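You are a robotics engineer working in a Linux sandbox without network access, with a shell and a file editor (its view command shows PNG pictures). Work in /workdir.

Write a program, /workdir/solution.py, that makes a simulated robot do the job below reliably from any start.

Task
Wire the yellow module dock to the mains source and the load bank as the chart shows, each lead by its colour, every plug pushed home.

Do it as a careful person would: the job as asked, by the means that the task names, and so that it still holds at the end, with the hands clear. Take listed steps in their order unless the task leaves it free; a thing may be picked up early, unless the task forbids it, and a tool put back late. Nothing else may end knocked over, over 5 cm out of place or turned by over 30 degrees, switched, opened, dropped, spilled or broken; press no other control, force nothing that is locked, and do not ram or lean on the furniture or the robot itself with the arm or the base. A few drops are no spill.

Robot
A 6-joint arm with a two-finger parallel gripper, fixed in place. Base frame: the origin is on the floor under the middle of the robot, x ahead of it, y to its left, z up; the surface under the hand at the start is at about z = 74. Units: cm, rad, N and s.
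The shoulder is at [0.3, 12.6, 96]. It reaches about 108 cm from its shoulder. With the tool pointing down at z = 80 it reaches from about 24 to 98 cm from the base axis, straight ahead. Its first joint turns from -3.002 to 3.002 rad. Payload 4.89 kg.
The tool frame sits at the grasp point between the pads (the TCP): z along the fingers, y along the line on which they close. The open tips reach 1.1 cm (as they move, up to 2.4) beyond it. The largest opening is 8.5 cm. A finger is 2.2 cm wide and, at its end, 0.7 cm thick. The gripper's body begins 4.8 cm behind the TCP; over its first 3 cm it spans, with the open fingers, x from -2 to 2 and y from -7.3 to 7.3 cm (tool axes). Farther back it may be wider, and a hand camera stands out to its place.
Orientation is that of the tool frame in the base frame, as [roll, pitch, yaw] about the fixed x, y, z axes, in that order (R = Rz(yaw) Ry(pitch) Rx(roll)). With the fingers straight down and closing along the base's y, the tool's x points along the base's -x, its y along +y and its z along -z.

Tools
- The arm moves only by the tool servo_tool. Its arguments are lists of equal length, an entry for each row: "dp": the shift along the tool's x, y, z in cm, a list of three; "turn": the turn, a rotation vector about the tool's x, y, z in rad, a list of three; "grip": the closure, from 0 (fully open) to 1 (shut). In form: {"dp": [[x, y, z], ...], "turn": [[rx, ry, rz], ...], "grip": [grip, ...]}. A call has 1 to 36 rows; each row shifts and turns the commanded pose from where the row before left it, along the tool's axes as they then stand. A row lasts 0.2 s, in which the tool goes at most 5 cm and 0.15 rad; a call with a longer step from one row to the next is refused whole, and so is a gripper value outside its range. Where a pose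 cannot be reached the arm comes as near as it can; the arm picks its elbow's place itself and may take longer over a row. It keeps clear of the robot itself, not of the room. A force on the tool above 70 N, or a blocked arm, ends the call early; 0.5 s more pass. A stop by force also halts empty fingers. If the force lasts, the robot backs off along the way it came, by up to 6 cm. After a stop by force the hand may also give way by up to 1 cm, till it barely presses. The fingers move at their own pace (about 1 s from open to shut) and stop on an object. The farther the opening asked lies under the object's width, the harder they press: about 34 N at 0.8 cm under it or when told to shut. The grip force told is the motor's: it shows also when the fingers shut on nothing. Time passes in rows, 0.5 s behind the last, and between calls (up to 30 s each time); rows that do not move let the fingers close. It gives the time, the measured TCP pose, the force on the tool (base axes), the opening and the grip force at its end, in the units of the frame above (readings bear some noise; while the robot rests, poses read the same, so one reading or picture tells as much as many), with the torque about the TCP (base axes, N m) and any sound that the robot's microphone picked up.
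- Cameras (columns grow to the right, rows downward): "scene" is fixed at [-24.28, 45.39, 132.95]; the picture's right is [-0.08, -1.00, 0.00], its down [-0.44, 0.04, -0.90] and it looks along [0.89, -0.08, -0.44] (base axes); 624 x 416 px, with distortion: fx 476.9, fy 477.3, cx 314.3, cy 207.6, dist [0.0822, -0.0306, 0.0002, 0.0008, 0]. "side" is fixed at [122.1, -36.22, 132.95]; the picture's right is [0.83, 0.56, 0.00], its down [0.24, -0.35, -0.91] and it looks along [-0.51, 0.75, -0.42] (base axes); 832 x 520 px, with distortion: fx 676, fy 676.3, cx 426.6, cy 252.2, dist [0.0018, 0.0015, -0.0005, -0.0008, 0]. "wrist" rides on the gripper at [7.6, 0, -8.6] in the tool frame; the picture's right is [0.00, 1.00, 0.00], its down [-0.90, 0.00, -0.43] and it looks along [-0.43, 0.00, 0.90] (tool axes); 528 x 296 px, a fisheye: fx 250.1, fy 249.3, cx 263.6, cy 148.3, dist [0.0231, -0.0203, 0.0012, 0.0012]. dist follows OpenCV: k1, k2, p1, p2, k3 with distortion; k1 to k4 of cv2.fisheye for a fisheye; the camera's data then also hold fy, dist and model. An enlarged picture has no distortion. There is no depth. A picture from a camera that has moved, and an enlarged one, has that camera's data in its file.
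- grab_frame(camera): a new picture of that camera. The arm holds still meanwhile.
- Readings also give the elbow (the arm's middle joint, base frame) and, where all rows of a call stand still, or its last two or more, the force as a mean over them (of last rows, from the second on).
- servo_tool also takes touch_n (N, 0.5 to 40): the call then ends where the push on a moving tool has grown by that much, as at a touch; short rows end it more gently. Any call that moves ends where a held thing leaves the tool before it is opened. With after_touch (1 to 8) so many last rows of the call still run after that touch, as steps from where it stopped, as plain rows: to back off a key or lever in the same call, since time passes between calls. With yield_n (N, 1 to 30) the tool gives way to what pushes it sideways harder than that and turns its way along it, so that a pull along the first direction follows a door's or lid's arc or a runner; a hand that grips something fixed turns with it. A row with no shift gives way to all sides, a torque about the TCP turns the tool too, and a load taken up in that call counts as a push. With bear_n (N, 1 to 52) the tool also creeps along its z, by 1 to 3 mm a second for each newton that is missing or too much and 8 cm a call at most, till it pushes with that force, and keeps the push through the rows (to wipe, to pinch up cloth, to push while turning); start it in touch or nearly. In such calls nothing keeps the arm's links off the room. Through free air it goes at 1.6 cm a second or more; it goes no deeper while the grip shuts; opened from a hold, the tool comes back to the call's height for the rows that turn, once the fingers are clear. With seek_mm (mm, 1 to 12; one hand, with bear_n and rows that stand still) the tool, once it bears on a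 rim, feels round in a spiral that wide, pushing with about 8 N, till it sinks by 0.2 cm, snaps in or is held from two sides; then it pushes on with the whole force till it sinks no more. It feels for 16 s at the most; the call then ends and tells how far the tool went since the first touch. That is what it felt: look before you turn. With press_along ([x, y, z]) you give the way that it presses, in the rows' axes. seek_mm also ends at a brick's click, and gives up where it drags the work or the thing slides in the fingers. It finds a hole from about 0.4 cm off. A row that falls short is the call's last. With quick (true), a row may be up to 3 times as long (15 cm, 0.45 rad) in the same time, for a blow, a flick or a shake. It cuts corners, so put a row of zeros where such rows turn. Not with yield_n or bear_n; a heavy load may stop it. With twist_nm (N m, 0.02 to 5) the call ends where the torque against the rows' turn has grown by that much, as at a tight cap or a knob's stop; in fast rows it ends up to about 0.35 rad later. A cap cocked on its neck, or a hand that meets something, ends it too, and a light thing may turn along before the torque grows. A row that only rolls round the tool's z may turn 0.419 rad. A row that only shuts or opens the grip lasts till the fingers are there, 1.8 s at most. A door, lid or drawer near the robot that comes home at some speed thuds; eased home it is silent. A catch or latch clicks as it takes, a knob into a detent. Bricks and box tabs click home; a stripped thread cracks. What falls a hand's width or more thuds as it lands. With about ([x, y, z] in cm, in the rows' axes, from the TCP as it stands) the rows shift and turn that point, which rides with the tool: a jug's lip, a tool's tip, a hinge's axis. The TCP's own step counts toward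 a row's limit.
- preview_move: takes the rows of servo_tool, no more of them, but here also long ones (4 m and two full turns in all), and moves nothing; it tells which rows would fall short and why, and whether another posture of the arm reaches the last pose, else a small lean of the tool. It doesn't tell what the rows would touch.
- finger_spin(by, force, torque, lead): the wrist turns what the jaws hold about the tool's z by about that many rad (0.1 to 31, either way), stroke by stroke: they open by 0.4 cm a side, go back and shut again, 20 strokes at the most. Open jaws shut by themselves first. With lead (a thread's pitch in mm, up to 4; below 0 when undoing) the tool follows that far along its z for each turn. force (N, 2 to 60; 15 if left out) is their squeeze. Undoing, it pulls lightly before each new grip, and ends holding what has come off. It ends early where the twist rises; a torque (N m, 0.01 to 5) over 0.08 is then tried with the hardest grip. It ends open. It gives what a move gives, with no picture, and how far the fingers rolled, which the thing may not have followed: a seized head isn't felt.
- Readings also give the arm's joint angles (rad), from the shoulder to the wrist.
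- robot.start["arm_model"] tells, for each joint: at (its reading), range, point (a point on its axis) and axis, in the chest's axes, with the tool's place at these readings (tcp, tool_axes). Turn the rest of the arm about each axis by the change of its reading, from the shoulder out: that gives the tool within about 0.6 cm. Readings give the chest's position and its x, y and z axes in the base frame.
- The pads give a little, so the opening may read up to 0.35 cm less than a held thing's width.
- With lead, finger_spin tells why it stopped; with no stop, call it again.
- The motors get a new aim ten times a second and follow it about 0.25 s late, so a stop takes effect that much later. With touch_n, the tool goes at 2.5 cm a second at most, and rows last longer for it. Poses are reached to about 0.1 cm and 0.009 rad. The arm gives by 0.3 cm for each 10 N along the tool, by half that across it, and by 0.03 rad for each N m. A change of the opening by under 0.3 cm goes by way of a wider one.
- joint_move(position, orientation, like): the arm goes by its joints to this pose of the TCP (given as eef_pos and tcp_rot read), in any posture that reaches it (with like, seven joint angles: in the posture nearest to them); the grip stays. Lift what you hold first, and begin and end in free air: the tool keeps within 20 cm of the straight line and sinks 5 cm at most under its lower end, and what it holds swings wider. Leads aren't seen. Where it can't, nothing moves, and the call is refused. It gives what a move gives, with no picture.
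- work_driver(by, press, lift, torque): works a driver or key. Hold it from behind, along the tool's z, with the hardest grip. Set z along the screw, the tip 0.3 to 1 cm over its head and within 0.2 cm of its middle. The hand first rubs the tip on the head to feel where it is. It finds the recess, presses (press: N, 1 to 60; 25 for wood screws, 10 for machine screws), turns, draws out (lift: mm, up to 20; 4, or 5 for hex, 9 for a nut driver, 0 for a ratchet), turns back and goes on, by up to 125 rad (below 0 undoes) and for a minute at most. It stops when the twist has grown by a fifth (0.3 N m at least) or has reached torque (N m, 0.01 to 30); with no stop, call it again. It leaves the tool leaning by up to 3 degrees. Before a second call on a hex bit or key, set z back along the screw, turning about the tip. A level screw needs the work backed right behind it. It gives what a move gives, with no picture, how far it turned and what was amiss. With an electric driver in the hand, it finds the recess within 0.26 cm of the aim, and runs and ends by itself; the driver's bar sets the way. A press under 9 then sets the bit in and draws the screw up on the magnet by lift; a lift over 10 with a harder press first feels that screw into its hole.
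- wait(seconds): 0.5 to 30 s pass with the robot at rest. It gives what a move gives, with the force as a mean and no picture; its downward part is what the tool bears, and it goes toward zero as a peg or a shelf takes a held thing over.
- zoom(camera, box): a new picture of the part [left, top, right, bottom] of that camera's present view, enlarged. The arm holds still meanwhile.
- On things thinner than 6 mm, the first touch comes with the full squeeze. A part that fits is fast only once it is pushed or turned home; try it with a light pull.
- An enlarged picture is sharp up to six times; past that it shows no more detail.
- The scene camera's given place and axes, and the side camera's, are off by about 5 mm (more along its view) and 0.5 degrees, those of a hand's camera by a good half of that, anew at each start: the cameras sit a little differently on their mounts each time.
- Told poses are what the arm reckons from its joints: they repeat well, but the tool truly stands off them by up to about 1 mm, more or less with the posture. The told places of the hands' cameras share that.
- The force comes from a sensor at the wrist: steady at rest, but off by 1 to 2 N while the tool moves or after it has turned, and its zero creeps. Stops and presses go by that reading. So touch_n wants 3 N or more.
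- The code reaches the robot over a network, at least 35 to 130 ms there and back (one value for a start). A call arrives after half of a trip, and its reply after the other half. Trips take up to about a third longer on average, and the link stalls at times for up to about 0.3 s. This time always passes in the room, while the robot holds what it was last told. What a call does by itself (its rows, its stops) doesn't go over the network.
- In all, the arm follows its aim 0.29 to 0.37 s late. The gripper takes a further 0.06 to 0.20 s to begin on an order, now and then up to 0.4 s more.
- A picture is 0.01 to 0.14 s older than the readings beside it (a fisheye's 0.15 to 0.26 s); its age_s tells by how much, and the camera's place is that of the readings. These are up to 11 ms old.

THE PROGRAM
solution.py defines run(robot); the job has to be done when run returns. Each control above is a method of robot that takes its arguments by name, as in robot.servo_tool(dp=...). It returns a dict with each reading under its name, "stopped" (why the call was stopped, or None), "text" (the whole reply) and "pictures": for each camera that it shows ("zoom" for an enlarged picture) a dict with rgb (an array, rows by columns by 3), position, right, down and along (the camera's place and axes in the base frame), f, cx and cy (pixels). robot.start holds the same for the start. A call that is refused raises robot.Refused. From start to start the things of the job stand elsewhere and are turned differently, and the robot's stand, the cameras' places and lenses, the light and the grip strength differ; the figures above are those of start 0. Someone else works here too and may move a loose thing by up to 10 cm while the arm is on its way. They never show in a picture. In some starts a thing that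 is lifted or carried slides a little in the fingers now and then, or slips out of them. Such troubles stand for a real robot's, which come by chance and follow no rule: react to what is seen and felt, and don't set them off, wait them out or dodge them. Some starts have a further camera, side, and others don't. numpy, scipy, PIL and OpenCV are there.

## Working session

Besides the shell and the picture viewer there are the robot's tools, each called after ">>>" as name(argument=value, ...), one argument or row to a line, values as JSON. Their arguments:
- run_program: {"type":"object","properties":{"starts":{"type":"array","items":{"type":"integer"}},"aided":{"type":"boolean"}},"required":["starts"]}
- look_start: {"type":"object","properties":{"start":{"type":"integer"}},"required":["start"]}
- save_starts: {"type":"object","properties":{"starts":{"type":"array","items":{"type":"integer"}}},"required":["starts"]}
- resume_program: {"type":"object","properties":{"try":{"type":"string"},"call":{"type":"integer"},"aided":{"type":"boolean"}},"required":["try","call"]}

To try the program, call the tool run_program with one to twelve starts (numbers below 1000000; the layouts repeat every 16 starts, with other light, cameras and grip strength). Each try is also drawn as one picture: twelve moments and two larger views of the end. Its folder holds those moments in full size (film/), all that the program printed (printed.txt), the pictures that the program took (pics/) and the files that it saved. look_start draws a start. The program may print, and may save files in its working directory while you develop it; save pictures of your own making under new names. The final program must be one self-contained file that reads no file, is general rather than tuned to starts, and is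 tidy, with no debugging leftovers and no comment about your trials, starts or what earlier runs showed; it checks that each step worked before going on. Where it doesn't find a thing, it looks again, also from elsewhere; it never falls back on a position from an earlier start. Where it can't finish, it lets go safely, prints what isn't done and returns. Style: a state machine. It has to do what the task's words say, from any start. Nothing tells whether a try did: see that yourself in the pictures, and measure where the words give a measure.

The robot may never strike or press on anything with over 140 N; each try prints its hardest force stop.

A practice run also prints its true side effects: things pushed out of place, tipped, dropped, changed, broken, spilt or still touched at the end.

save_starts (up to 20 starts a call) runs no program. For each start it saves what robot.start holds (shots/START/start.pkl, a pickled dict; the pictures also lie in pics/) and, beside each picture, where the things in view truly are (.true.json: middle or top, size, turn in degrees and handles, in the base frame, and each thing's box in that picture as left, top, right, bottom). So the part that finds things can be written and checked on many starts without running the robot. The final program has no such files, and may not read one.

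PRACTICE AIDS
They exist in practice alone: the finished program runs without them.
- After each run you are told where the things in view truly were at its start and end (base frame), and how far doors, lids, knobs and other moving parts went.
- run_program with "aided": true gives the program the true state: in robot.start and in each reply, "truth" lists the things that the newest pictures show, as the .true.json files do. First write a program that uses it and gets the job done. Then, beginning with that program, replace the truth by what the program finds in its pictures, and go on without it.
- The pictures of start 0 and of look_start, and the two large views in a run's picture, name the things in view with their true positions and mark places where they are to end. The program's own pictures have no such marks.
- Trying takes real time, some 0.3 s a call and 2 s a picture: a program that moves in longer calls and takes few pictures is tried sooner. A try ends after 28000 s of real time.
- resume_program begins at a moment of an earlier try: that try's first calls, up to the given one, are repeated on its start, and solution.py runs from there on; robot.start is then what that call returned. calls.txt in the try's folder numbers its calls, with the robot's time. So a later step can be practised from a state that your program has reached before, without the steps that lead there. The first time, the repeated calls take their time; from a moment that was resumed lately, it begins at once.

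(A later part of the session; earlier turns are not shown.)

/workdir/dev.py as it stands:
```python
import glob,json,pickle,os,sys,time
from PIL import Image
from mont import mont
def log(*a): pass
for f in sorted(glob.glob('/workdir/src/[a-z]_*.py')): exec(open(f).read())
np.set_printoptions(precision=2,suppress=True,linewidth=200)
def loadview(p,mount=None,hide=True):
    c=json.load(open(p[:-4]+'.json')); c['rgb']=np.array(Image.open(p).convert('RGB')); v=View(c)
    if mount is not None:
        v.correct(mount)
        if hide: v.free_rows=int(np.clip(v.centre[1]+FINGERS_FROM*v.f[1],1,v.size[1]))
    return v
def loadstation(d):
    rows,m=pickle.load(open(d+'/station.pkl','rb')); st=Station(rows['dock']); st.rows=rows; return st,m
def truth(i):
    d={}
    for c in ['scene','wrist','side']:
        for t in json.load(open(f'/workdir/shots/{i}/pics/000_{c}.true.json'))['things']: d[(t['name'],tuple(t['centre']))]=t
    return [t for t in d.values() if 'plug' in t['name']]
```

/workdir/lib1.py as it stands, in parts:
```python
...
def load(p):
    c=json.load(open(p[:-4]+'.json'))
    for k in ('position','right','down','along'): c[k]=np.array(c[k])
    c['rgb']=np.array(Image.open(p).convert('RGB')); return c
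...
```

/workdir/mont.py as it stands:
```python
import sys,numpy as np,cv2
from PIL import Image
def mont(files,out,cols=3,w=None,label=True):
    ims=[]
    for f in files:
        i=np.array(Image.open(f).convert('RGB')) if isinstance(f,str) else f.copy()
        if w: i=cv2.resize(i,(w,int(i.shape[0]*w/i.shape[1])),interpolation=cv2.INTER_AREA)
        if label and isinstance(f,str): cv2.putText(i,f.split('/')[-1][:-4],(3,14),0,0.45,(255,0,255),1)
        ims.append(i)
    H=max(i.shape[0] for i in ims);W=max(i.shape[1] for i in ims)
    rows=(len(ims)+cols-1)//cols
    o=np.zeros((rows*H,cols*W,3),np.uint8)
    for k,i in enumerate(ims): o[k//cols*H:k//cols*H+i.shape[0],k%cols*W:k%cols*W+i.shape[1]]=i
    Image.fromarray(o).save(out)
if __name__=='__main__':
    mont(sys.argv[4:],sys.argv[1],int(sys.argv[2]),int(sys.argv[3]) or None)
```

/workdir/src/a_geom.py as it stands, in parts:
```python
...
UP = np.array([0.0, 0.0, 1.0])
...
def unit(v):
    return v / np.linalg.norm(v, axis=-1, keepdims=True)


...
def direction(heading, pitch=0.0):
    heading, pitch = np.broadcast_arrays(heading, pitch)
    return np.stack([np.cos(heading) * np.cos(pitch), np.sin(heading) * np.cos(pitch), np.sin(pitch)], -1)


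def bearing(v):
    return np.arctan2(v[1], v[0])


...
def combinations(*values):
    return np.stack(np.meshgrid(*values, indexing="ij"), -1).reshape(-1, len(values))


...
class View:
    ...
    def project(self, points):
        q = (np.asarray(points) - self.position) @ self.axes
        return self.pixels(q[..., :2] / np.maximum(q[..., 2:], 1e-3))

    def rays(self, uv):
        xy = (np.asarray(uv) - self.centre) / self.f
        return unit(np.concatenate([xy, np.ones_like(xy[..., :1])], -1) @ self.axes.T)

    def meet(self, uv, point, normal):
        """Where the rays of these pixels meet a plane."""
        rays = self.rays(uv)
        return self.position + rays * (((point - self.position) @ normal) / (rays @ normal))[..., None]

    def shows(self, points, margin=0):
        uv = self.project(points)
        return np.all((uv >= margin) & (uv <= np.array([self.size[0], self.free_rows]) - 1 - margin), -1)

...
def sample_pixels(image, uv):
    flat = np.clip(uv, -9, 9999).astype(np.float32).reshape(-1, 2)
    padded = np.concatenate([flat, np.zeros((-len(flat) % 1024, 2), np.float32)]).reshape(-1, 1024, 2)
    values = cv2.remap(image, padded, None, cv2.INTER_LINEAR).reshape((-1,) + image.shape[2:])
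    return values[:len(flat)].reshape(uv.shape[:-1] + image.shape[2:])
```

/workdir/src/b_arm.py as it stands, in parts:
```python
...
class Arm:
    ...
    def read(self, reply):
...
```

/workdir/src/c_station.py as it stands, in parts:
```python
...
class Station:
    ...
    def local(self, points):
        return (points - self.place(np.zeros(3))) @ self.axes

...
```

View /workdir/pics/m.png

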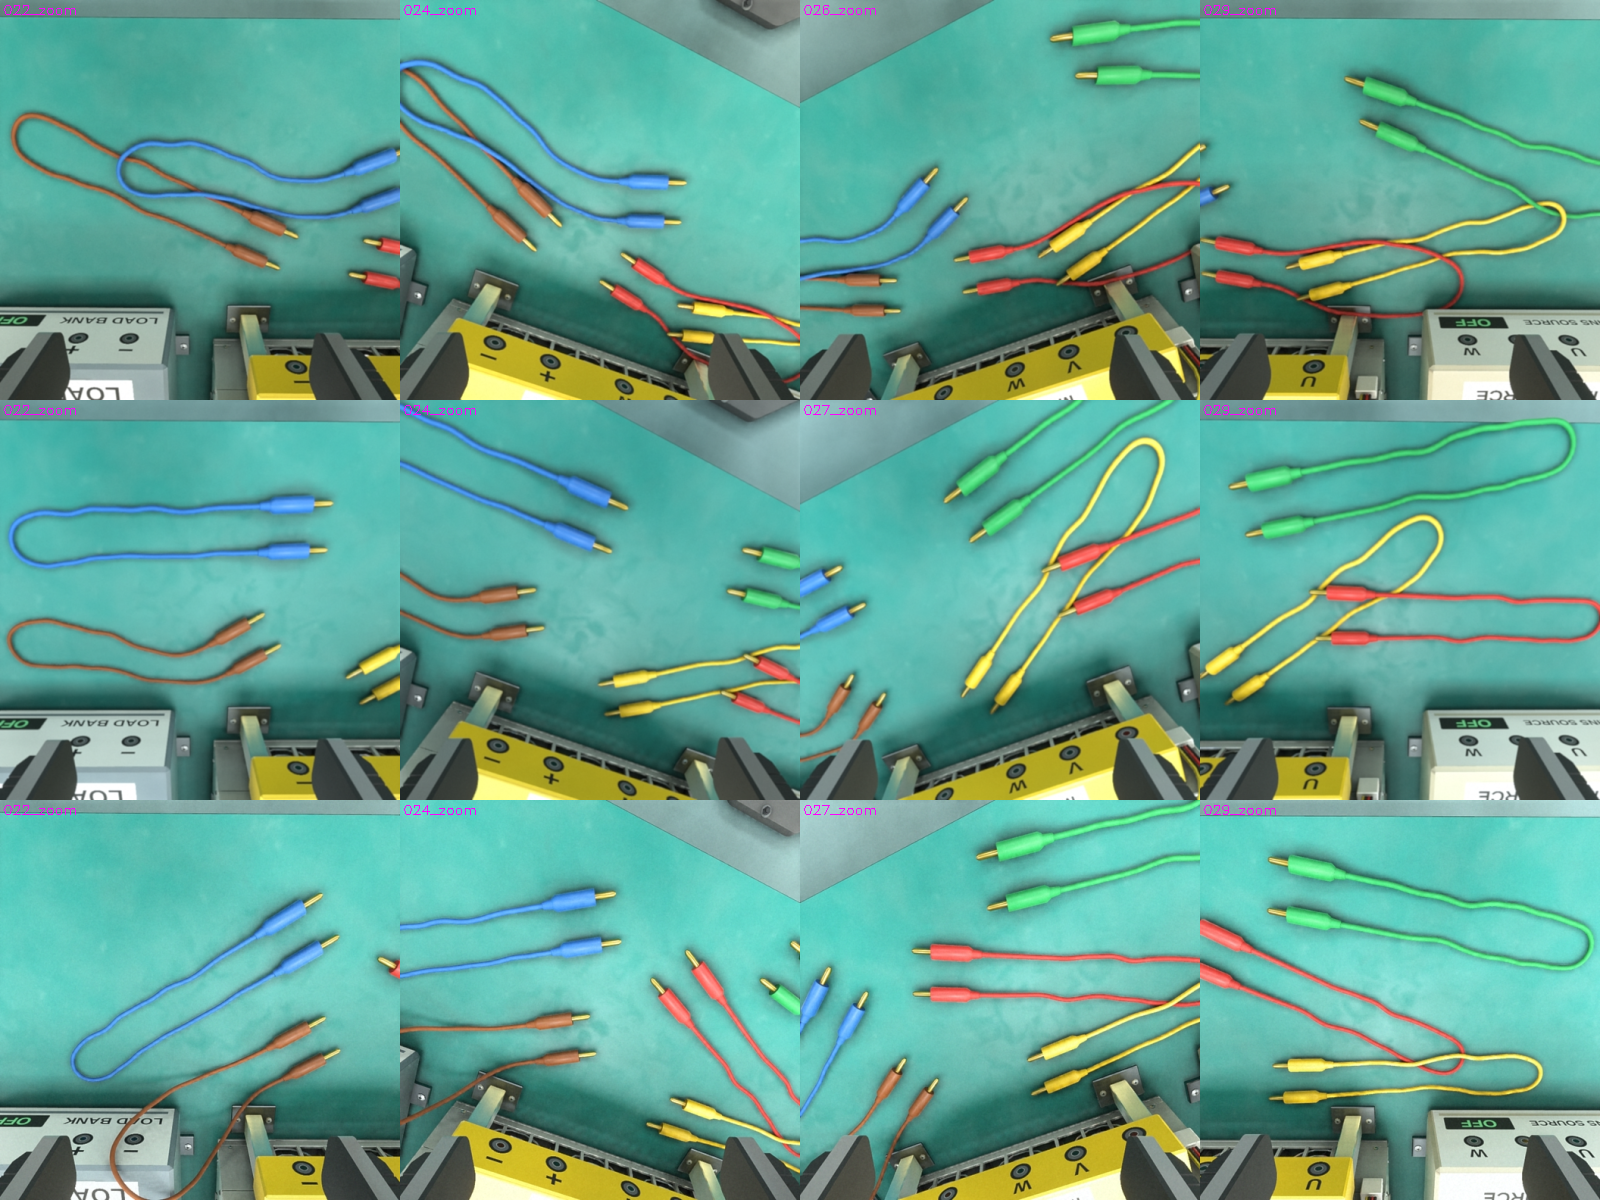

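View /workdir/start0/pics/000_scene.png

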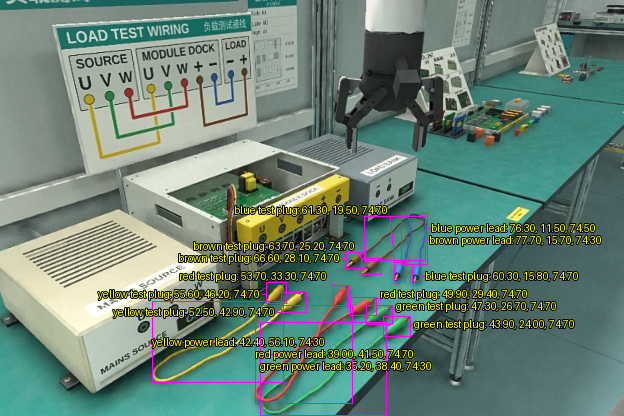

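```bash
cd /workdir && ls runs/006_start0/pics | grep zoom.png; python3 mont.py pics/m.png 4 400 $(ls runs/006_start0/pics/*zoom.png | head -8); cat runs/006_start0/pics/008_zoom.json; python3 -c "
import pickle;s=pickle.load(open('shots/0/start.pkl','rb'));print(s['arm_model']['range'],s['arm_model']['at'])"
```

```text
003_zoom.png
006_zoom.png
008_zoom.png
010_zoom.png
014_zoom.png
015_zoom.png
033_zoom.png
034_zoom.png
038_zoom.png
039_zoom.png
{"position": [44.7, 49.58, 83.68], "right": [0.654, 0.7565, -0.0017], "down": [0.6055, -0.5221, 0.6006], "along": [0.4534, -0.3939, -0.7995], "f": 882.2, "cx": 262.2, "cy": -77.0, "age_s": 0.177}[[-2.96706, 2.96706], [-1.65806, 1.95477], [0.0, 0.0], [0.03491, 2.86234], [-1.15192, 4.76475], [-2.96706, 2.96706], [-3.05433, 3.05433]] [0.42883, -0.14731, 0.0, 1.77448, 1.62682, 1.57062, 0.42883]
```

View /workdir/pics/m.png

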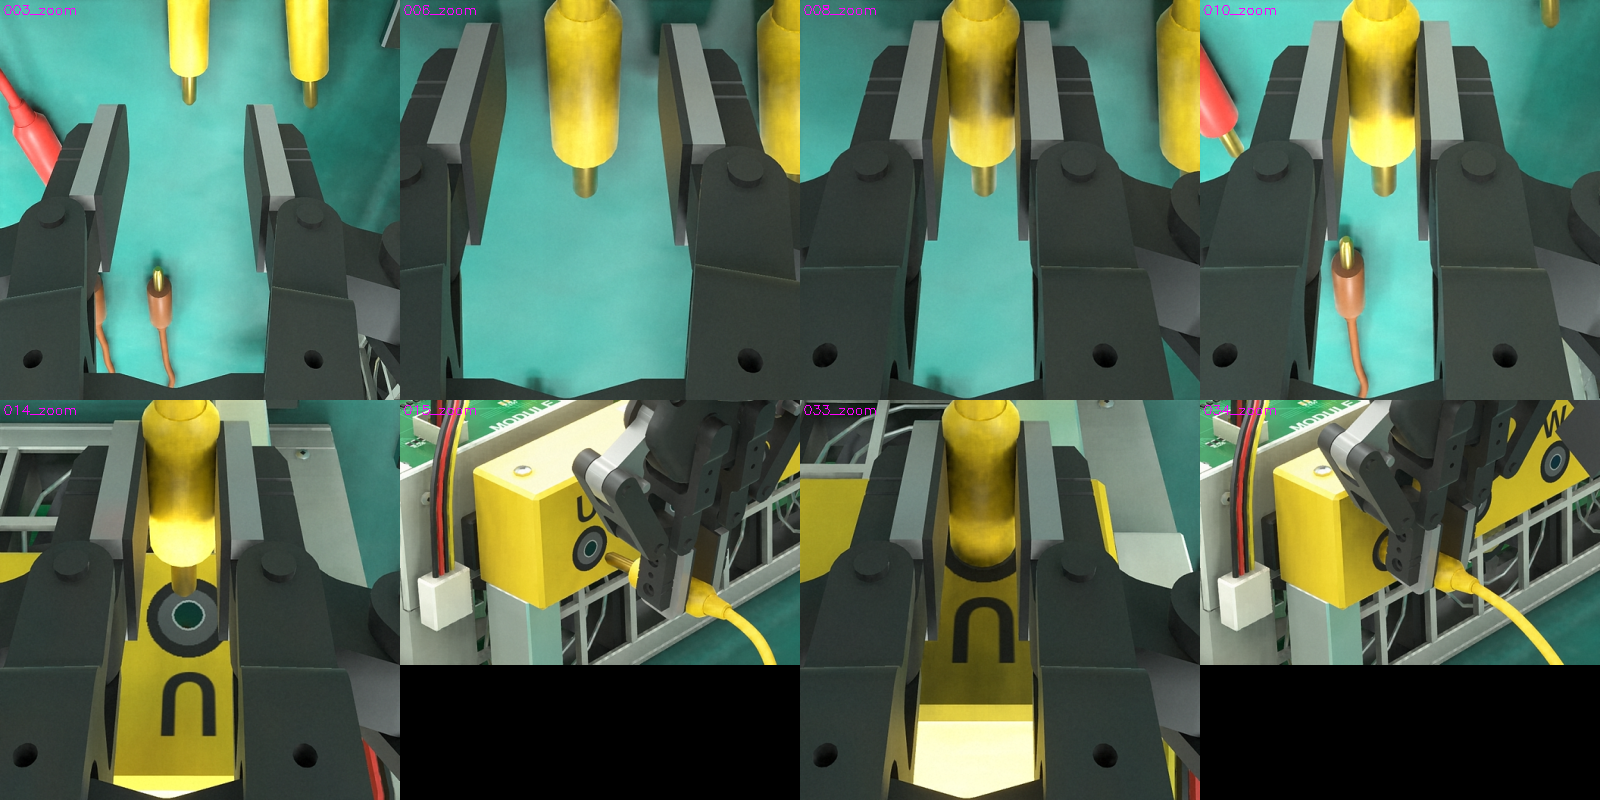

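```bash
cd /workdir && cat > src/d_plugs.py <<'EOF'


# ---------------------------------------------------------------- plugs and cables in pictures

PIN, BODY, BODY_RADIUS, PIN_RADIUS = 2.0, 3.8, 0.75, 0.29
HUES = {"red": (-22, 12), "brown": (13, 35), "yellow": (38, 72), "green": (105, 156), "blue": (197, 235)}
MAT_HUE = 173.0

# The middle of the plug's body, the unit vector towards its pin and how well the pictures agree.
Plug = namedtuple("Plug", "middle axis fit")


def ramp(x, low, high):
    return np.clip((x - low) / (high - low), 0, 1)


def colour_map(view, colour):
    """How much each pixel looks like that lead (or like brass), from 0 to 1."""
    if "hsv" not in view.maps:
        view.maps["hsv"] = cv2.cvtColor(cv2.GaussianBlur(view.rgb.astype(np.float32) / 255, (0, 0), 0.7), cv2.COLOR_RGB2HSV)
    if colour not in view.maps:
        hue, saturation, value = view.maps["hsv"].transpose(2, 0, 1)
        hue = (hue + 60) % 360 - 60
        if colour == "brass":
            member = ramp(hue, 22, 34) * ramp(hue, 135, 85) * ramp(saturation, 0.08, 0.2) * ramp(value, 0.1, 0.2)
        else:
            low, high = HUES[colour]
            mat = hue[(np.abs(hue - MAT_HUE) < 16) & (saturation > 0.25)]
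            if colour == "green" and mat.size > 0.15 * hue.size:
                high += np.median(mat) - MAT_HUE
            member = (ramp(hue, low - 4, low + 4) * ramp(hue, high + 4, high - 4)
                      * ramp(saturation, 0.18, 0.32) * ramp(value, 0.12, 0.24))
        view.maps[colour] = member.astype(np.float32)
    return view.maps[colour]


def plug_outline(gap):
    """Test points just inside and outside a plug's outline.

    Columns: along the axis from the body's middle, aside, bulge of a rim seen at a slant,
    weight in the lead's colour and weight in brass.
    """
    front, rows = BODY / 2, []
    for side in (-1, 1):
        for t in np.linspace(0.2 - front, front - 0.2, 7):
            rows += [(t, side * (BODY_RADIUS - gap), 0, 1, 0), (t, side * (BODY_RADIUS + gap), 0, -1, 0)]
        for t in (-front - 0.9, -front - 1.3):
            rows += [(t, 0, 0, 1, 0), (t, side * (0.42 + gap), 0, -1, 0)]
        rows += [(front - gap, side * 0.5, 0.56, 2, 0), (front + gap, side * (0.5 + gap / 2), 0.56, -2, 0)]
        rows += [(gap - front, side * 0.55, -0.35, 1, 0), (-front - 0.3 - gap, side * 0.7, -0.3, -1, 0)]
        for t in (0.9, 1.25, 1.6):
            rows += [(front + t, side * max(PIN_RADIUS - 1.5 * gap, 0), 0, 0, 1), (front + t, side * (PIN_RADIUS + gap), 0, 0, -1)]
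    rows += [(front + PIN - 0.1 - gap, 0, 0.1, 0, 3), (front + PIN + gap, 0, 0.1, 0, -3)]
    rows = np.array(rows, float)
    rows[:, 3:] /= rows[:, 3:].clip(0).sum()
    return rows


def plug_fit(views, colour, middles, axes, gap):
    """For each supposed plug, how well its outline shows in the pictures, up to 1."""
    along, aside, bulge, in_colour, in_brass = plug_outline(gap).T
    total, shown = 0.0, 0.0
    for view in views:
        sight = unit(middles - view.position)
        side = unit(np.cross(axes, sight))
        rim = np.cross(sight, side) * np.abs(np.sum(axes * sight, -1, keepdims=True))
        points = middles[:, None] + np.stack([along, aside, bulge], -1) @ np.stack([axes, side, rim], 1)
        uv = view.project(points)
        score = sample_pixels(colour_map(view, colour), uv) @ in_colour + sample_pixels(colour_map(view, "brass"), uv) @ in_brass
        seen = view.shows(middles + axes * 3.0) & view.shows(middles - axes * 2.0)
        total, shown = total + score * seen, shown + seen
    return total / np.maximum(shown + 0.15, 1) * (1 + 0.15 / len(views))


def climb(score, start, spread, rounds, count=120):
    """Cross-entropy search for the highest score near a start."""
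    random, best, cover = np.random.default_rng(0), np.array(start, float), np.diag(np.square(spread))
    for _ in range(rounds):
        trials = np.vstack([best, random.multivariate_normal(best, cover, count, method="cholesky")])
        elite = trials[np.argsort(-score(trials))[:count // 8]]
        cover = 0.3 * cover + 0.7 * (elite - best).T @ (elite - best) / len(elite)
        best = elite.mean(0)
    return best


def refine_plug(views, colour, plug, bench, spread=1.0):
    def fit(poses, gap):
        return plug_fit(views, colour, poses[:, :3], direction(poses[:, 3], poses[:, 4]), gap)

    def score(poses, gap):
        height = poses[:, 2] - bench - BODY_RADIUS
        sunk = np.clip(np.abs(np.sin(poses[:, 4])) * BODY / 2 - height - 0.05, 0, None)
        return fit(poses, gap) - 0.3 * sunk - 0.02 * np.tanh(np.abs(height)) - 0.04 * np.abs(poses[:, 4])

    pose = np.r_[plug.middle, bearing(plug.axis), np.arcsin(plug.axis[2])]
    pose = climb(lambda x: score(x, 0.25), pose, np.array([0.4, 0.4, 0.4, 0.15, 0.15]) * spread, 5)
    pose = climb(lambda x: score(x, 0.12), pose, [0.1, 0.1, 0.12, 0.04, 0.06], 5)
    return Plug(pose[:3], direction(pose[3], pose[4]), float(fit(pose[None], 0.2)[0]))


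def thick_spots(view, colour, bench):
    """Pixels at which the lead's colour is thicker than a cable."""
    depth = cv2.distanceTransform((colour_map(view, colour)[:view.free_rows] > 0.5).astype(np.uint8), cv2.DIST_L2, 5)
    depth, spots = cv2.GaussianBlur(depth, (0, 0), 1.5), []
    while len(spots) < 12 and depth.max() > 2:
        row, column = np.unravel_index(depth.argmax(), depth.shape)
        radius, pixel = float(depth[row, column]), np.array([column, row], float)
        scale = view.f[0] / ((view.meet(pixel, UP * bench, UP) - view.position) @ view.axes[:, 2])
        if radius < 0.36 * scale:
            break
        if radius < 1.6 * scale:
            spots.append(pixel)
        cv2.circle(depth, (int(column), int(row)), int(3 * radius), 0, -1)
    return spots


def find_plugs(views, colour, bench, allowed):
    """The plugs of that colour whose places are allowed, best first."""
    guesses = combinations([0.75, 1.5, 2.5, 4.0, 6.0, 8.0, 10.0], np.arange(24) * np.pi / 12, [-0.5, 0.0, 0.5], [-0.8, 0.0, 0.8])
    axes, plugs = direction(guesses[:, 1], guesses[:, 2]), []
    for view in views:
        for pixel in thick_spots(view, colour, bench):
            ray = view.rays(pixel)
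            if any(p.fit > 0.6 and np.linalg.norm(np.cross(p.middle - view.position, ray)) < 2.4 for p in plugs):
                continue
            middles = view.position + ray * (bench + guesses[:, :1] - view.position[2]) / ray[2] + axes * guesses[:, 3:]
            keep = allowed(middles)
            if keep.any():
                fit = plug_fit(views, colour, middles[keep], axes[keep], 0.3) - 0.01 * guesses[keep, 0] - 0.08 * np.abs(guesses[keep, 2])
                if fit.max() > 0.25:
                    plugs.append(refine_plug(views, colour, Plug(middles[keep][fit.argmax()], axes[keep][fit.argmax()], 0), bench))
    found = []
    for plug in sorted(plugs, key=lambda p: -p.fit):
        if plug.fit > 0.4 and allowed(plug.middle) and all(gap_between(plug, other) > 1.2 for other in found):
            found.append(plug)
    return found


def spine(plug, back=-BODY / 2 - 1.2, front=BODY / 2 + PIN):
    return plug.middle + np.linspace(back, front, 15)[:, None] * plug.axis


def gap_between(plug, other):
    return np.linalg.norm(spine(plug, -1.5, 1.5)[:, None] - spine(other, -1.5, 1.5), axis=-1).min()
EOF
cat > t8.py <<'EOF'
from dev import *
ims=[]
for s in [2,3,4,5,7,9,11,14,15]:
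    d=f'runs/008_start{s}'; st,m=loadstation(d)
    vs=[loadview(p,m) for p in sorted(glob.glob(d+'/pics/*zoom.png'))[-4:]]
    T=truth(s); t0=time.time(); line=''
    for c in HUES:
        ps=find_plugs(vs,c,st.bench,lambda p: st.local(p)[...,1]<-0.3)
        line+=' | '+c[:3]
        for p in ps:
            tt=min([t for t in T if t['name'].startswith(c)],key=lambda t:np.linalg.norm(t['centre']-p.middle))
            e=p.middle+p.axis*0.3-tt['centre']
            line+=' %.2f(%d: %.2f %.2f z%.2f %.2f)'%(p.fit,sum(v.shows(p.middle) for v in vs),e@p.axis,e@np.cross(p.axis,UP),p.middle[2]-st.bench,p.axis[2])
    print(s,'%.1fs'%(time.time()-t0),line)
EOF
python3 t8.py
```

```text
2 1.6s  | red 0.99(4: -0.20 0.14 z0.93 -0.03) 0.96(4: -0.18 0.19 z1.01 -0.05) | bro 0.97(3: 0.10 -0.12 z0.90 0.00) 0.96(3: 0.02 -0.15 z0.95 0.05) | yel 0.97(3: -0.10 0.10 z0.85 -0.04) 0.82(2: -0.90 0.77 z2.47 -0.04) | gre 0.97(2: -0.08 0.11 z0.96 -0.01) 0.97(2: -0.05 0.13 z1.31 -0.01) | blu 0.97(3: 0.13 0.01 z0.87 -0.01) 0.97(3: 0.13 -0.05 z0.94 -0.03)
3 1.6s  | red 0.97(2: 0.03 -0.13 z0.80 -0.00) 0.96(3: 0.07 -0.09 z1.17 0.08) | bro 0.98(3: 0.01 0.01 z0.90 -0.02) 0.98(3: 0.05 -0.00 z0.97 -0.03) | yel 0.87(4: 0.98 -0.04 z1.03 -0.06) 0.87(4: 0.97 0.13 z0.92 -0.01) | gre 0.98(3: 0.03 -0.16 z0.93 -0.03) 0.96(2: -0.01 -0.12 z1.09 0.04) | blu 0.99(3: -0.07 0.08 z0.75 0.01) 0.97(2: -0.02 0.12 z0.78 0.02)
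4 1.7s  | red 0.97(3: 0.32 0.04 z0.98 -0.01) 0.97(3: 0.23 0.05 z0.90 -0.02) | bro 0.96(3: -0.21 -0.31 z0.76 -0.00) 0.95(3: -0.14 -0.30 z0.75 -0.00) | yel 0.99(3: 0.30 0.28 z0.93 -0.04) 0.99(3: 0.29 0.27 z0.84 -0.02) 0.75(3: 1.56 -1.63 z3.65 0.05) | gre 0.97(2: 0.29 0.03 z0.89 0.01) 0.94(3: 0.32 0.15 z1.45 0.16) 0.81(2: -0.53 -0.15 z2.87 -0.16) | blu 0.99(3: -0.14 -0.30 z0.80 0.01) 0.98(3: -0.15 -0.33 z0.78 0.02)
5 1.3s  | red 0.99(3: 0.01 0.11 z0.83 -0.00) 0.99(3: 0.02 0.15 z0.86 -0.00) | bro 0.95(3: -0.10 -0.17 z1.21 -0.11) 0.93(3: -0.18 -0.24 z1.40 -0.17) | yel 0.99(3: 0.10 0.11 z0.85 0.02) 0.99(3: 0.06 0.11 z0.94 -0.03) | gre 0.97(2: 0.01 0.02 z1.06 -0.02) 0.96(2: 0.05 0.01 z1.19 -0.01) 0.67(2: -0.73 -0.85 z9.58 0.08) | blu 0.98(3: -0.03 -0.04 z0.81 -0.01) 0.97(3: 0.01 -0.07 z0.84 0.02) 0.76(3: 1.97 0.16 z4.11 0.75)
7 1.7s  | red 0.97(3: 0.00 0.13 z1.03 -0.02) 0.97(3: 0.02 0.21 z1.18 -0.03) | bro 0.96(3: -0.06 -0.23 z0.93 0.04) 0.96(3: -0.09 -0.21 z0.93 0.04) | yel 0.99(3: 0.05 0.19 z0.93 0.01) 0.76(3: 0.89 -0.34 z1.34 0.14) | gre 0.99(3: 0.10 0.16 z1.18 -0.07) 0.90(2: -0.16 0.00 z2.02 -0.21) | blu 0.96(2: 0.04 -0.06 z0.94 0.00) 0.96(3: 0.06 -0.14 z0.78 -0.00)
9 1.6s  | red 0.99(3: -0.03 0.15 z0.92 0.00) 0.99(3: -0.07 0.19 z0.92 0.00) | bro 0.96(2: -0.02 -0.25 z1.00 -0.02) 0.92(3: -0.07 -0.13 z0.86 -0.02) | yel 0.99(3: -0.07 0.22 z0.88 -0.01) 0.99(3: -0.05 0.18 z0.92 -0.00) | gre 0.97(2: 0.01 0.12 z1.02 -0.02) 0.97(2: -0.01 0.17 z1.03 -0.02) | blu 0.99(3: -0.13 -0.18 z0.97 0.02) 0.99(3: -0.07 -0.14 z0.90 -0.05)
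11 1.8s  | red 0.97(4: 0.01 0.06 z1.19 -0.03) 0.97(3: 0.05 -0.00 z1.06 -0.01) | bro 0.95(3: -0.15 -0.02 z0.89 -0.01) 0.94(3: -0.12 -0.04 z0.90 -0.02) | yel 0.99(3: 0.09 0.09 z1.03 -0.03) 0.74(3: -0.26 0.11 z1.13 0.02) 0.61(2: -1.72 -1.68 z5.50 -0.09) 0.56(3: -11.94 -2.28 z1.03 0.08) | gre 0.97(2: 0.07 -0.02 z0.97 -0.02) 0.97(3: 0.13 0.01 z0.92 -0.01) | blu 0.97(2: -0.11 0.01 z0.96 -0.01) 0.97(3: -0.06 -0.06 z1.03 -0.00) 0.59(2: -1.69 -0.57 z5.11 -0.25)
14 1.9s  | red 0.89(3: 0.05 0.09 z1.04 -0.06) 0.85(3: 0.05 0.11 z1.18 0.08) | bro 0.94(3: -0.16 -0.01 z0.80 -0.01) 0.94(3: -0.08 0.01 z0.86 -0.03) | yel 0.99(4: 0.07 0.07 z0.79 0.01) 0.98(4: -0.01 -0.01 z0.79 -0.02) 0.50(3: 16.64 1.42 z0.89 0.05) | gre 0.99(3: 0.12 -0.04 z0.91 -0.01) 0.95(3: 0.13 -0.01 z0.91 -0.01) 0.77(3: -1.44 -0.07 z3.97 -0.19) | blu 0.99(3: -0.11 -0.02 z1.06 -0.03) 0.97(3: -0.04 0.02 z0.85 0.02)
15 1.6s  | red 0.97(3: -0.00 -0.02 z0.88 -0.01) 0.97(4: -0.10 0.08 z1.04 0.02) | bro 0.96(2: -0.01 -0.14 z1.06 0.06) 0.96(3: -0.02 -0.13 z1.04 -0.04) | yel 0.98(3: 0.01 0.04 z0.99 0.05) 0.83(3: -0.09 0.22 z1.34 0.03) 0.44(2: -3.75 0.58 z9.69 -0.46) | gre 0.97(3: -0.04 -0.05 z0.82 0.00) 0.97(2: 0.00 -0.10 z0.82 0.00) 0.83(2: -0.51 -0.07 z2.22 -0.12) | blu 0.99(3: 0.02 0.06 z0.82 0.01) 0.99(3: 0.03 0.07 z0.81 0.03)
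```

```bash
cd /workdir && python3 - <<'EOF'
s=open('src/d_plugs.py').read()
a=s.index('def plug_outline(gap)'); b=s.index('def thick_spots')
new='''def plug_outline():
    """A plug's outline. Columns: along the axis from the body's middle, aside, the bulge of a rim
    seen at a slant, the outward normal (along, aside), whether it is brass, and a weight."""
    front, rows = BODY / 2, []
    for side in (-1, 1):
        rows += [(t, side * BODY_RADIUS, 0, 0, side, 0, 1) for t in np.linspace(0.2 - front, front - 0.2, 7)]
        rows += [(-front - t, side * r, 0, 0, side, 0, 1) for t, r in [(0.9, 0.40), (1.3, 0.36)]]
        rows += [(front, side * 0.5, 0.56, 0.95, side * 0.3, 0, 2), (-front - 0.15, side * 0.6, -0.2, -0.6, side * 0.8, 0, 1)]
        rows += [(front + t, side * PIN_RADIUS, 0, 0, side, 1, 1) for t in (1.0, 1.3, 1.6)]
    rows.append((front + PIN, 0, 0.1, 1, 0, 1, 3))
    return np.array(rows, float)


OUTLINE = plug_outline()
BRASS = OUTLINE[:, 5] > 0
WEIGHTS = OUTLINE[:, 6] / OUTLINE[:, 6].sum()


def outline_points(view, middles, axes):
    """Points of the outlines of supposed plugs as this camera sees them, and their normals."""
    along, aside, bulge, normal_along, normal_aside = OUTLINE.T[:5, :, None]
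    middles, axes = middles[..., None, :], axes[..., None, :]
    sight = unit(middles - view.position)
    side = unit(np.cross(axes, sight))
    centres = middles + along * axes
    slant = np.sign(np.sum((centres - view.position) * axes, -1, keepdims=True))
    points = centres + aside * side + bulge * slant * np.cross(side, axes) * -1
    return points, normal_along * np.cross(sight, side) + normal_aside * side


def outline_colours(view, colour, points):
    """The colour that belongs inside the outline, sampled at points (..., outline, 3)."""
    uv = view.project(points)
    values = np.empty(uv.shape[:-1], np.float32)
    values[..., BRASS] = sample_pixels(colour_map(view, "brass"), uv[..., BRASS, :])
    values[..., ~BRASS] = sample_pixels(colour_map(view, colour), uv[..., ~BRASS, :])
    return values


def plug_fit(views, colour, middles, axes, gap):
    """For each supposed plug, how well its outline shows in the pictures, up to 1."""
    total, shown = 0.0, 0.0
    for view in views:
        points, normals = outline_points(view, middles, axes)
        score = (outline_colours(view, colour, points - gap * normals) - outline_colours(view, colour, points + gap * normals)) @ WEIGHTS
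        seen = view.shows(middles + axes * 3.0) & view.shows(middles - axes * 2.0)
        total, shown = total + score * seen, shown + seen
    return total / np.maximum(shown + 0.2, 1) * (1 + 0.2 / len(views))


def climb(score, start, spread, rounds, count=120):
    """Cross-entropy search for the highest score near a start."""
    random, best, cover = np.random.default_rng(0), np.array(start, float), np.diag(np.square(spread))
    for _ in range(rounds):
        trials = np.vstack([best, random.multivariate_normal(best, cover, count, method="cholesky")])
        elite = trials[np.argsort(-score(trials))[:count // 8]]
        cover = 0.3 * cover + 0.7 * (elite - best).T @ (elite - best) / len(elite)
        best = elite.mean(0)
    return best


def fit_edges(views, colour, place, start, prior, reaches=(0.3, 0.2, 0.2)):
    """Adjust parameters, which place() turns into a middle and an axis, to the edges in the pictures."""
    x = np.r_[start, 0.0, 0.0]
    for reach in reaches:
        edges = []
        for view in views:
            points, normals = outline_points(view, *place(x[:-2]))
            profile = outline_colours(view, colour, points + np.linspace(-reach, reach, 17)[:, None, None] * normals)
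            inside, outside = profile[:3].mean(0), profile[-2:].mean(0)
            share = np.clip((profile - outside) / np.maximum(inside - outside, 0.1), 0, 1).mean(0)
            edge = points + normals * (2 * share - 1)[:, None] * reach
            step = view.project(edge + normals * 0.1) - view.project(edge)
            trust = ramp(inside - outside, 0.4, 0.8) * view.shows(edge, 4) * np.sqrt(OUTLINE[:, 6])
            edges.append((view, view.project(edge), step * 0.1 / np.sum(step * step, -1, keepdims=True), trust))

        def residuals(x):
            fringe = np.where(BRASS, x[-1], x[-2])
            misses = [trust * (np.sum((pixel - view.project(outline_points(view, *place(x[:-2]))[0])) * across, -1) - fringe)
                      for view, pixel, across, trust in edges]
            return np.concatenate(misses + [prior(x[:-2]) * 0.04, x[-2:] * 0.8]) / 0.04

        x = least_squares(residuals, x, loss="soft_l1", max_nfev=8).x
    return x[:-2]


def refine_plug(views, colour, plug, bench, spread=1.0):
    def place(poses):
        return poses[..., :3], direction(poses[..., 3], poses[..., 4])

    def score(poses):
        height = poses[:, 2] - bench - BODY_RADIUS
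        sunk = np.clip(np.abs(np.sin(poses[:, 4])) * BODY / 2 - height - 0.05, 0, None)
        return plug_fit(views, colour, *place(poses), 0.22) - 0.3 * sunk - 0.03 * np.tanh(np.abs(height)) - 0.05 * np.abs(poses[:, 4])

    pose = np.r_[plug.middle, bearing(plug.axis), np.arcsin(plug.axis[2])]
    rough = climb(score, pose, np.array([0.4, 0.4, 0.4, 0.15, 0.15]) * spread, 7)
    pose = fit_edges(views, colour, place, rough, lambda x: (x - rough) / [0.5, 0.5, 0.3, 0.2, 0.1])
    return Plug(*place(pose), float(plug_fit(views, colour, *place(pose), 0.22)))


'''
s=s[:a]+new+s[b:]
s=s.replace('''        if plug.fit > 0.4 and allowed(plug.middle) and all(gap_between(plug, other) > 1.2 for other in found):''','''        if plug.fit > 0.4 and allowed(plug.middle) and not any(covers(other, plug, views) for other in found):''')
s=s[:s.index('def gap_between')]+'''def covers(plug, other, views):
    """Whether the other is only this plug again, or its ghost along a line of sight."""
    sights = [unit(other.middle - view.position) for view in views if view.shows(other.middle)]
    return any(np.linalg.norm(np.cross(spine(plug, -2, 2) - other.middle, sight), axis=1).min() < 0.8 for sight in sights)
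'''
open('src/d_plugs.py','w').write(s)
EOF
cat > t9.py <<'EOF'
from dev import *
d='runs/008_start2'; st,m=loadstation(d); v=loadview(sorted(glob.glob(d+'/pics/*zoom.png'))[-1],m)
mid=v.position+v.axes[:,2]*30; ax=unit(v.axes[:,2]+v.axes[:,0])
P,N=outline_points(v,mid,ax); print(v.project(P[9]), v.project(mid+ax*1.9), v.project(mid+ax*3),N[9]@v.axes)
ax=unit(-v.axes[:,2]+v.axes[:,0])
P,N=outline_points(v,mid,ax); print(v.project(P[9]), v.project(mid+ax*1.9), v.project(mid+ax*3),N[9]@v.axes)
EOF
python3 t9.py; python3 t8.py
```

```text
[289.82 383.78] [283.65 376.3 ] [294.38 376.3 ] [0.95 0.3  0.  ]
[291.52 384.27] [285.51 376.3 ] [299.03 376.3 ] [0.95 0.3  0.  ]
2 3.8s  | red 0.98(4: -0.25 0.17 z0.99 -0.03) 0.96(4: -0.24 0.18 z0.98 -0.04) | bro 0.98(3: 0.02 -0.13 z0.91 -0.01) 0.98(3: 0.12 -0.11 z0.89 -0.02) | yel 0.97(3: -0.18 0.04 z0.69 -0.01) 0.93(3: -0.18 0.04 z0.77 -0.02) | gre 0.95(2: -0.11 0.12 z0.91 -0.03) 0.95(2: -0.12 0.12 z0.93 -0.02) | blu 0.95(3: 0.14 0.01 z0.67 0.03) 0.95(3: 0.10 -0.00 z0.67 0.02)
3 4.3s  | red 0.95(2: -0.03 -0.14 z0.61 0.01) 0.95(3: 0.04 -0.18 z0.59 0.01) | bro 0.98(3: 0.02 0.00 z0.90 -0.05) 0.98(3: 0.05 0.03 z0.89 -0.04) | yel 0.92(4: -0.07 -0.17 z0.73 -0.00) 0.86(4: 1.04 0.08 z0.72 -0.03) | gre 0.98(3: -0.04 -0.14 z0.85 -0.04) 0.95(2: -0.04 -0.10 z0.78 0.02) | blu 0.98(3: -0.06 0.07 z0.54 0.03) 0.95(2: -0.03 0.10 z0.50 0.04)
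4 4.2s  | red 0.95(3: 0.27 0.03 z0.80 0.03) 0.95(3: 0.24 0.05 z0.76 0.00) | bro 0.96(3: -0.19 -0.28 z0.63 0.01) 0.95(3: -0.14 -0.26 z0.61 0.00) | yel 0.98(3: 0.26 0.23 z0.76 -0.03) 0.92(3: 0.09 0.37 z1.14 -0.03) | gre 0.95(3: 0.24 0.14 z0.82 -0.00) 0.95(2: 0.27 0.05 z0.74 0.02) | blu 0.98(3: -0.14 -0.32 z0.66 0.03) 0.98(3: -0.17 -0.32 z0.66 0.03)
5 3.5s  | red 0.98(3: -0.01 0.11 z0.80 -0.01) 0.98(3: 0.01 0.14 z0.82 -0.01) | bro 0.98(3: -0.03 -0.10 z0.98 -0.02) 0.98(3: -0.09 -0.08 z0.95 -0.00) | yel 0.98(3: 0.05 0.11 z0.89 -0.03) 0.87(3: 0.95 -0.16 z1.13 -0.01) | gre 0.95(2: 0.01 0.01 z0.87 -0.03) 0.95(2: 0.05 0.04 z0.87 -0.02) | blu 0.98(3: -0.09 -0.02 z0.70 0.01) 0.96(3: -0.09 -0.08 z0.69 0.00)
7 3.1s  | red 0.95(3: -0.04 0.15 z0.87 -0.00) 0.95(3: -0.04 0.12 z0.86 0.01) | bro 0.98(3: -0.05 -0.17 z0.88 -0.03) 0.97(3: -0.04 -0.25 z1.02 -0.04) | yel 0.98(3: -0.02 0.16 z0.86 0.00) 0.83(3: 0.95 -0.14 z0.84 -0.02) | gre 0.98(3: -0.00 0.16 z0.99 -0.05) 0.95(2: 0.00 0.09 z1.08 -0.08) | blu 0.95(2: 0.09 -0.11 z0.12 0.06) 0.95(3: 0.04 -0.16 z0.47 0.03)
9 3.7s  | red 0.98(3: -0.10 0.18 z0.88 -0.02) 0.98(3: -0.05 0.13 z0.87 -0.02) | bro 0.95(2: 0.02 -0.18 z0.84 -0.03) 0.94(3: -0.03 -0.09 z0.77 0.01) | yel 0.98(3: -0.07 0.20 z0.83 -0.02) 0.98(3: -0.07 0.15 z0.86 -0.02) | gre 0.95(2: -0.04 0.13 z0.81 -0.01) 0.95(3: -0.05 0.16 z0.84 -0.02) | blu 0.98(3: -0.15 -0.14 z0.81 0.00) 0.97(3: -0.08 -0.13 z0.81 0.01)
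11 4.7s  | red 0.95(4: -0.02 -0.02 z0.86 -0.01) 0.95(3: 0.03 -0.02 z0.93 -0.03) | bro 0.96(3: -0.12 -0.03 z0.82 0.01) 0.95(3: -0.13 -0.02 z0.83 0.01) | yel 0.98(3: 0.05 0.02 z0.86 -0.01) 0.96(3: 0.09 0.02 z0.98 -0.04) | gre 0.95(2: 0.04 -0.01 z0.79 0.01) 0.95(3: 0.11 -0.00 z0.74 0.02) | blu 0.95(2: -0.16 0.01 z0.88 -0.02) 0.95(3: -0.12 -0.04 z0.93 -0.01)
14 4.9s  | red 0.88(3: 0.04 0.06 z0.86 -0.02) 0.86(3: -0.01 0.07 z1.02 0.13) | bro 0.95(3: -0.03 0.03 z0.78 0.02) 0.94(3: -0.11 -0.02 z0.80 0.00) | yel 0.98(4: -0.03 -0.02 z0.72 0.02) 0.98(4: -0.00 0.05 z0.75 -0.00) 0.57(3: 16.89 1.23 z0.37 -0.01) | gre 0.98(3: 0.08 -0.05 z0.77 -0.01) 0.94(3: 0.09 -0.01 z0.81 -0.01) | blu 0.98(3: -0.13 -0.00 z0.83 0.00) 0.95(3: -0.09 0.03 z0.92 -0.02)
15 3.8s  | red 0.95(3: -0.06 -0.05 z0.72 -0.00) 0.93(4: -0.17 -0.00 z0.76 -0.01) | bro 0.97(3: 0.03 -0.08 z0.90 -0.02) 0.95(2: 0.01 -0.05 z0.87 -0.02) | yel 0.98(3: -0.04 -0.08 z0.67 0.01) 0.74(3: 1.11 0.03 z0.83 -0.05) 0.41(2: -3.76 0.56 z9.95 -0.42) | gre 0.95(3: -0.09 -0.04 z0.73 0.00) 0.95(2: -0.03 -0.09 z0.75 0.00) | blu 0.98(3: 0.02 0.06 z0.71 0.02) 0.98(3: 0.01 0.08 z0.70 0.03)
```

```bash
cd /workdir && cat > t10.py <<'EOF'
from dev import *
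B=np.array([[[-15.2,0,10.3],[15.2,3.5,16]],[[-14.3,0.7,0],[-12.3,3,10.3]],[[12.3,0.7,0],[14.3,3,10.3]],[[-16,-0.7,0],[-11,4.4,0.4]],[[11,-0.7,0],[16,4.4,0.4]],
[[-17,4.4,0],[17,30,16.5]],[[-47,0,0],[-22.5,25,12.5]],[[25,0,0],[50,25,12.5]]])
def draw(v,st,B):
    im=cv2.resize(v.rgb,None,fx=1.5,fy=1.5)
    for lo,hi in B:
        C=combinations(*zip(lo,hi))
        for i in range(8):
            for j in range(i):
                if (C[i]!=C[j]).sum()==1:
                    P=st.place(np.linspace(C[i],C[j],20)); P=P[(P-v.position)@v.axes[:,2]>2]
                    if len(P): cv2.polylines(im,[((v.project(P)+.5)*1.5).astype(np.int32)],False,(255,0,255),1)
    return im
if __name__=='__main__':
    d='runs/008_start9'; st,m=loadstation(d); f=sorted(glob.glob(d+'/pics/*zoom.png'))
    mont([draw(loadview(f[i],m),st,B) for i in (0,3,6,11)],'pics/m.png',2)
EOF
python3 t10.py
```

```text
(no output)
```

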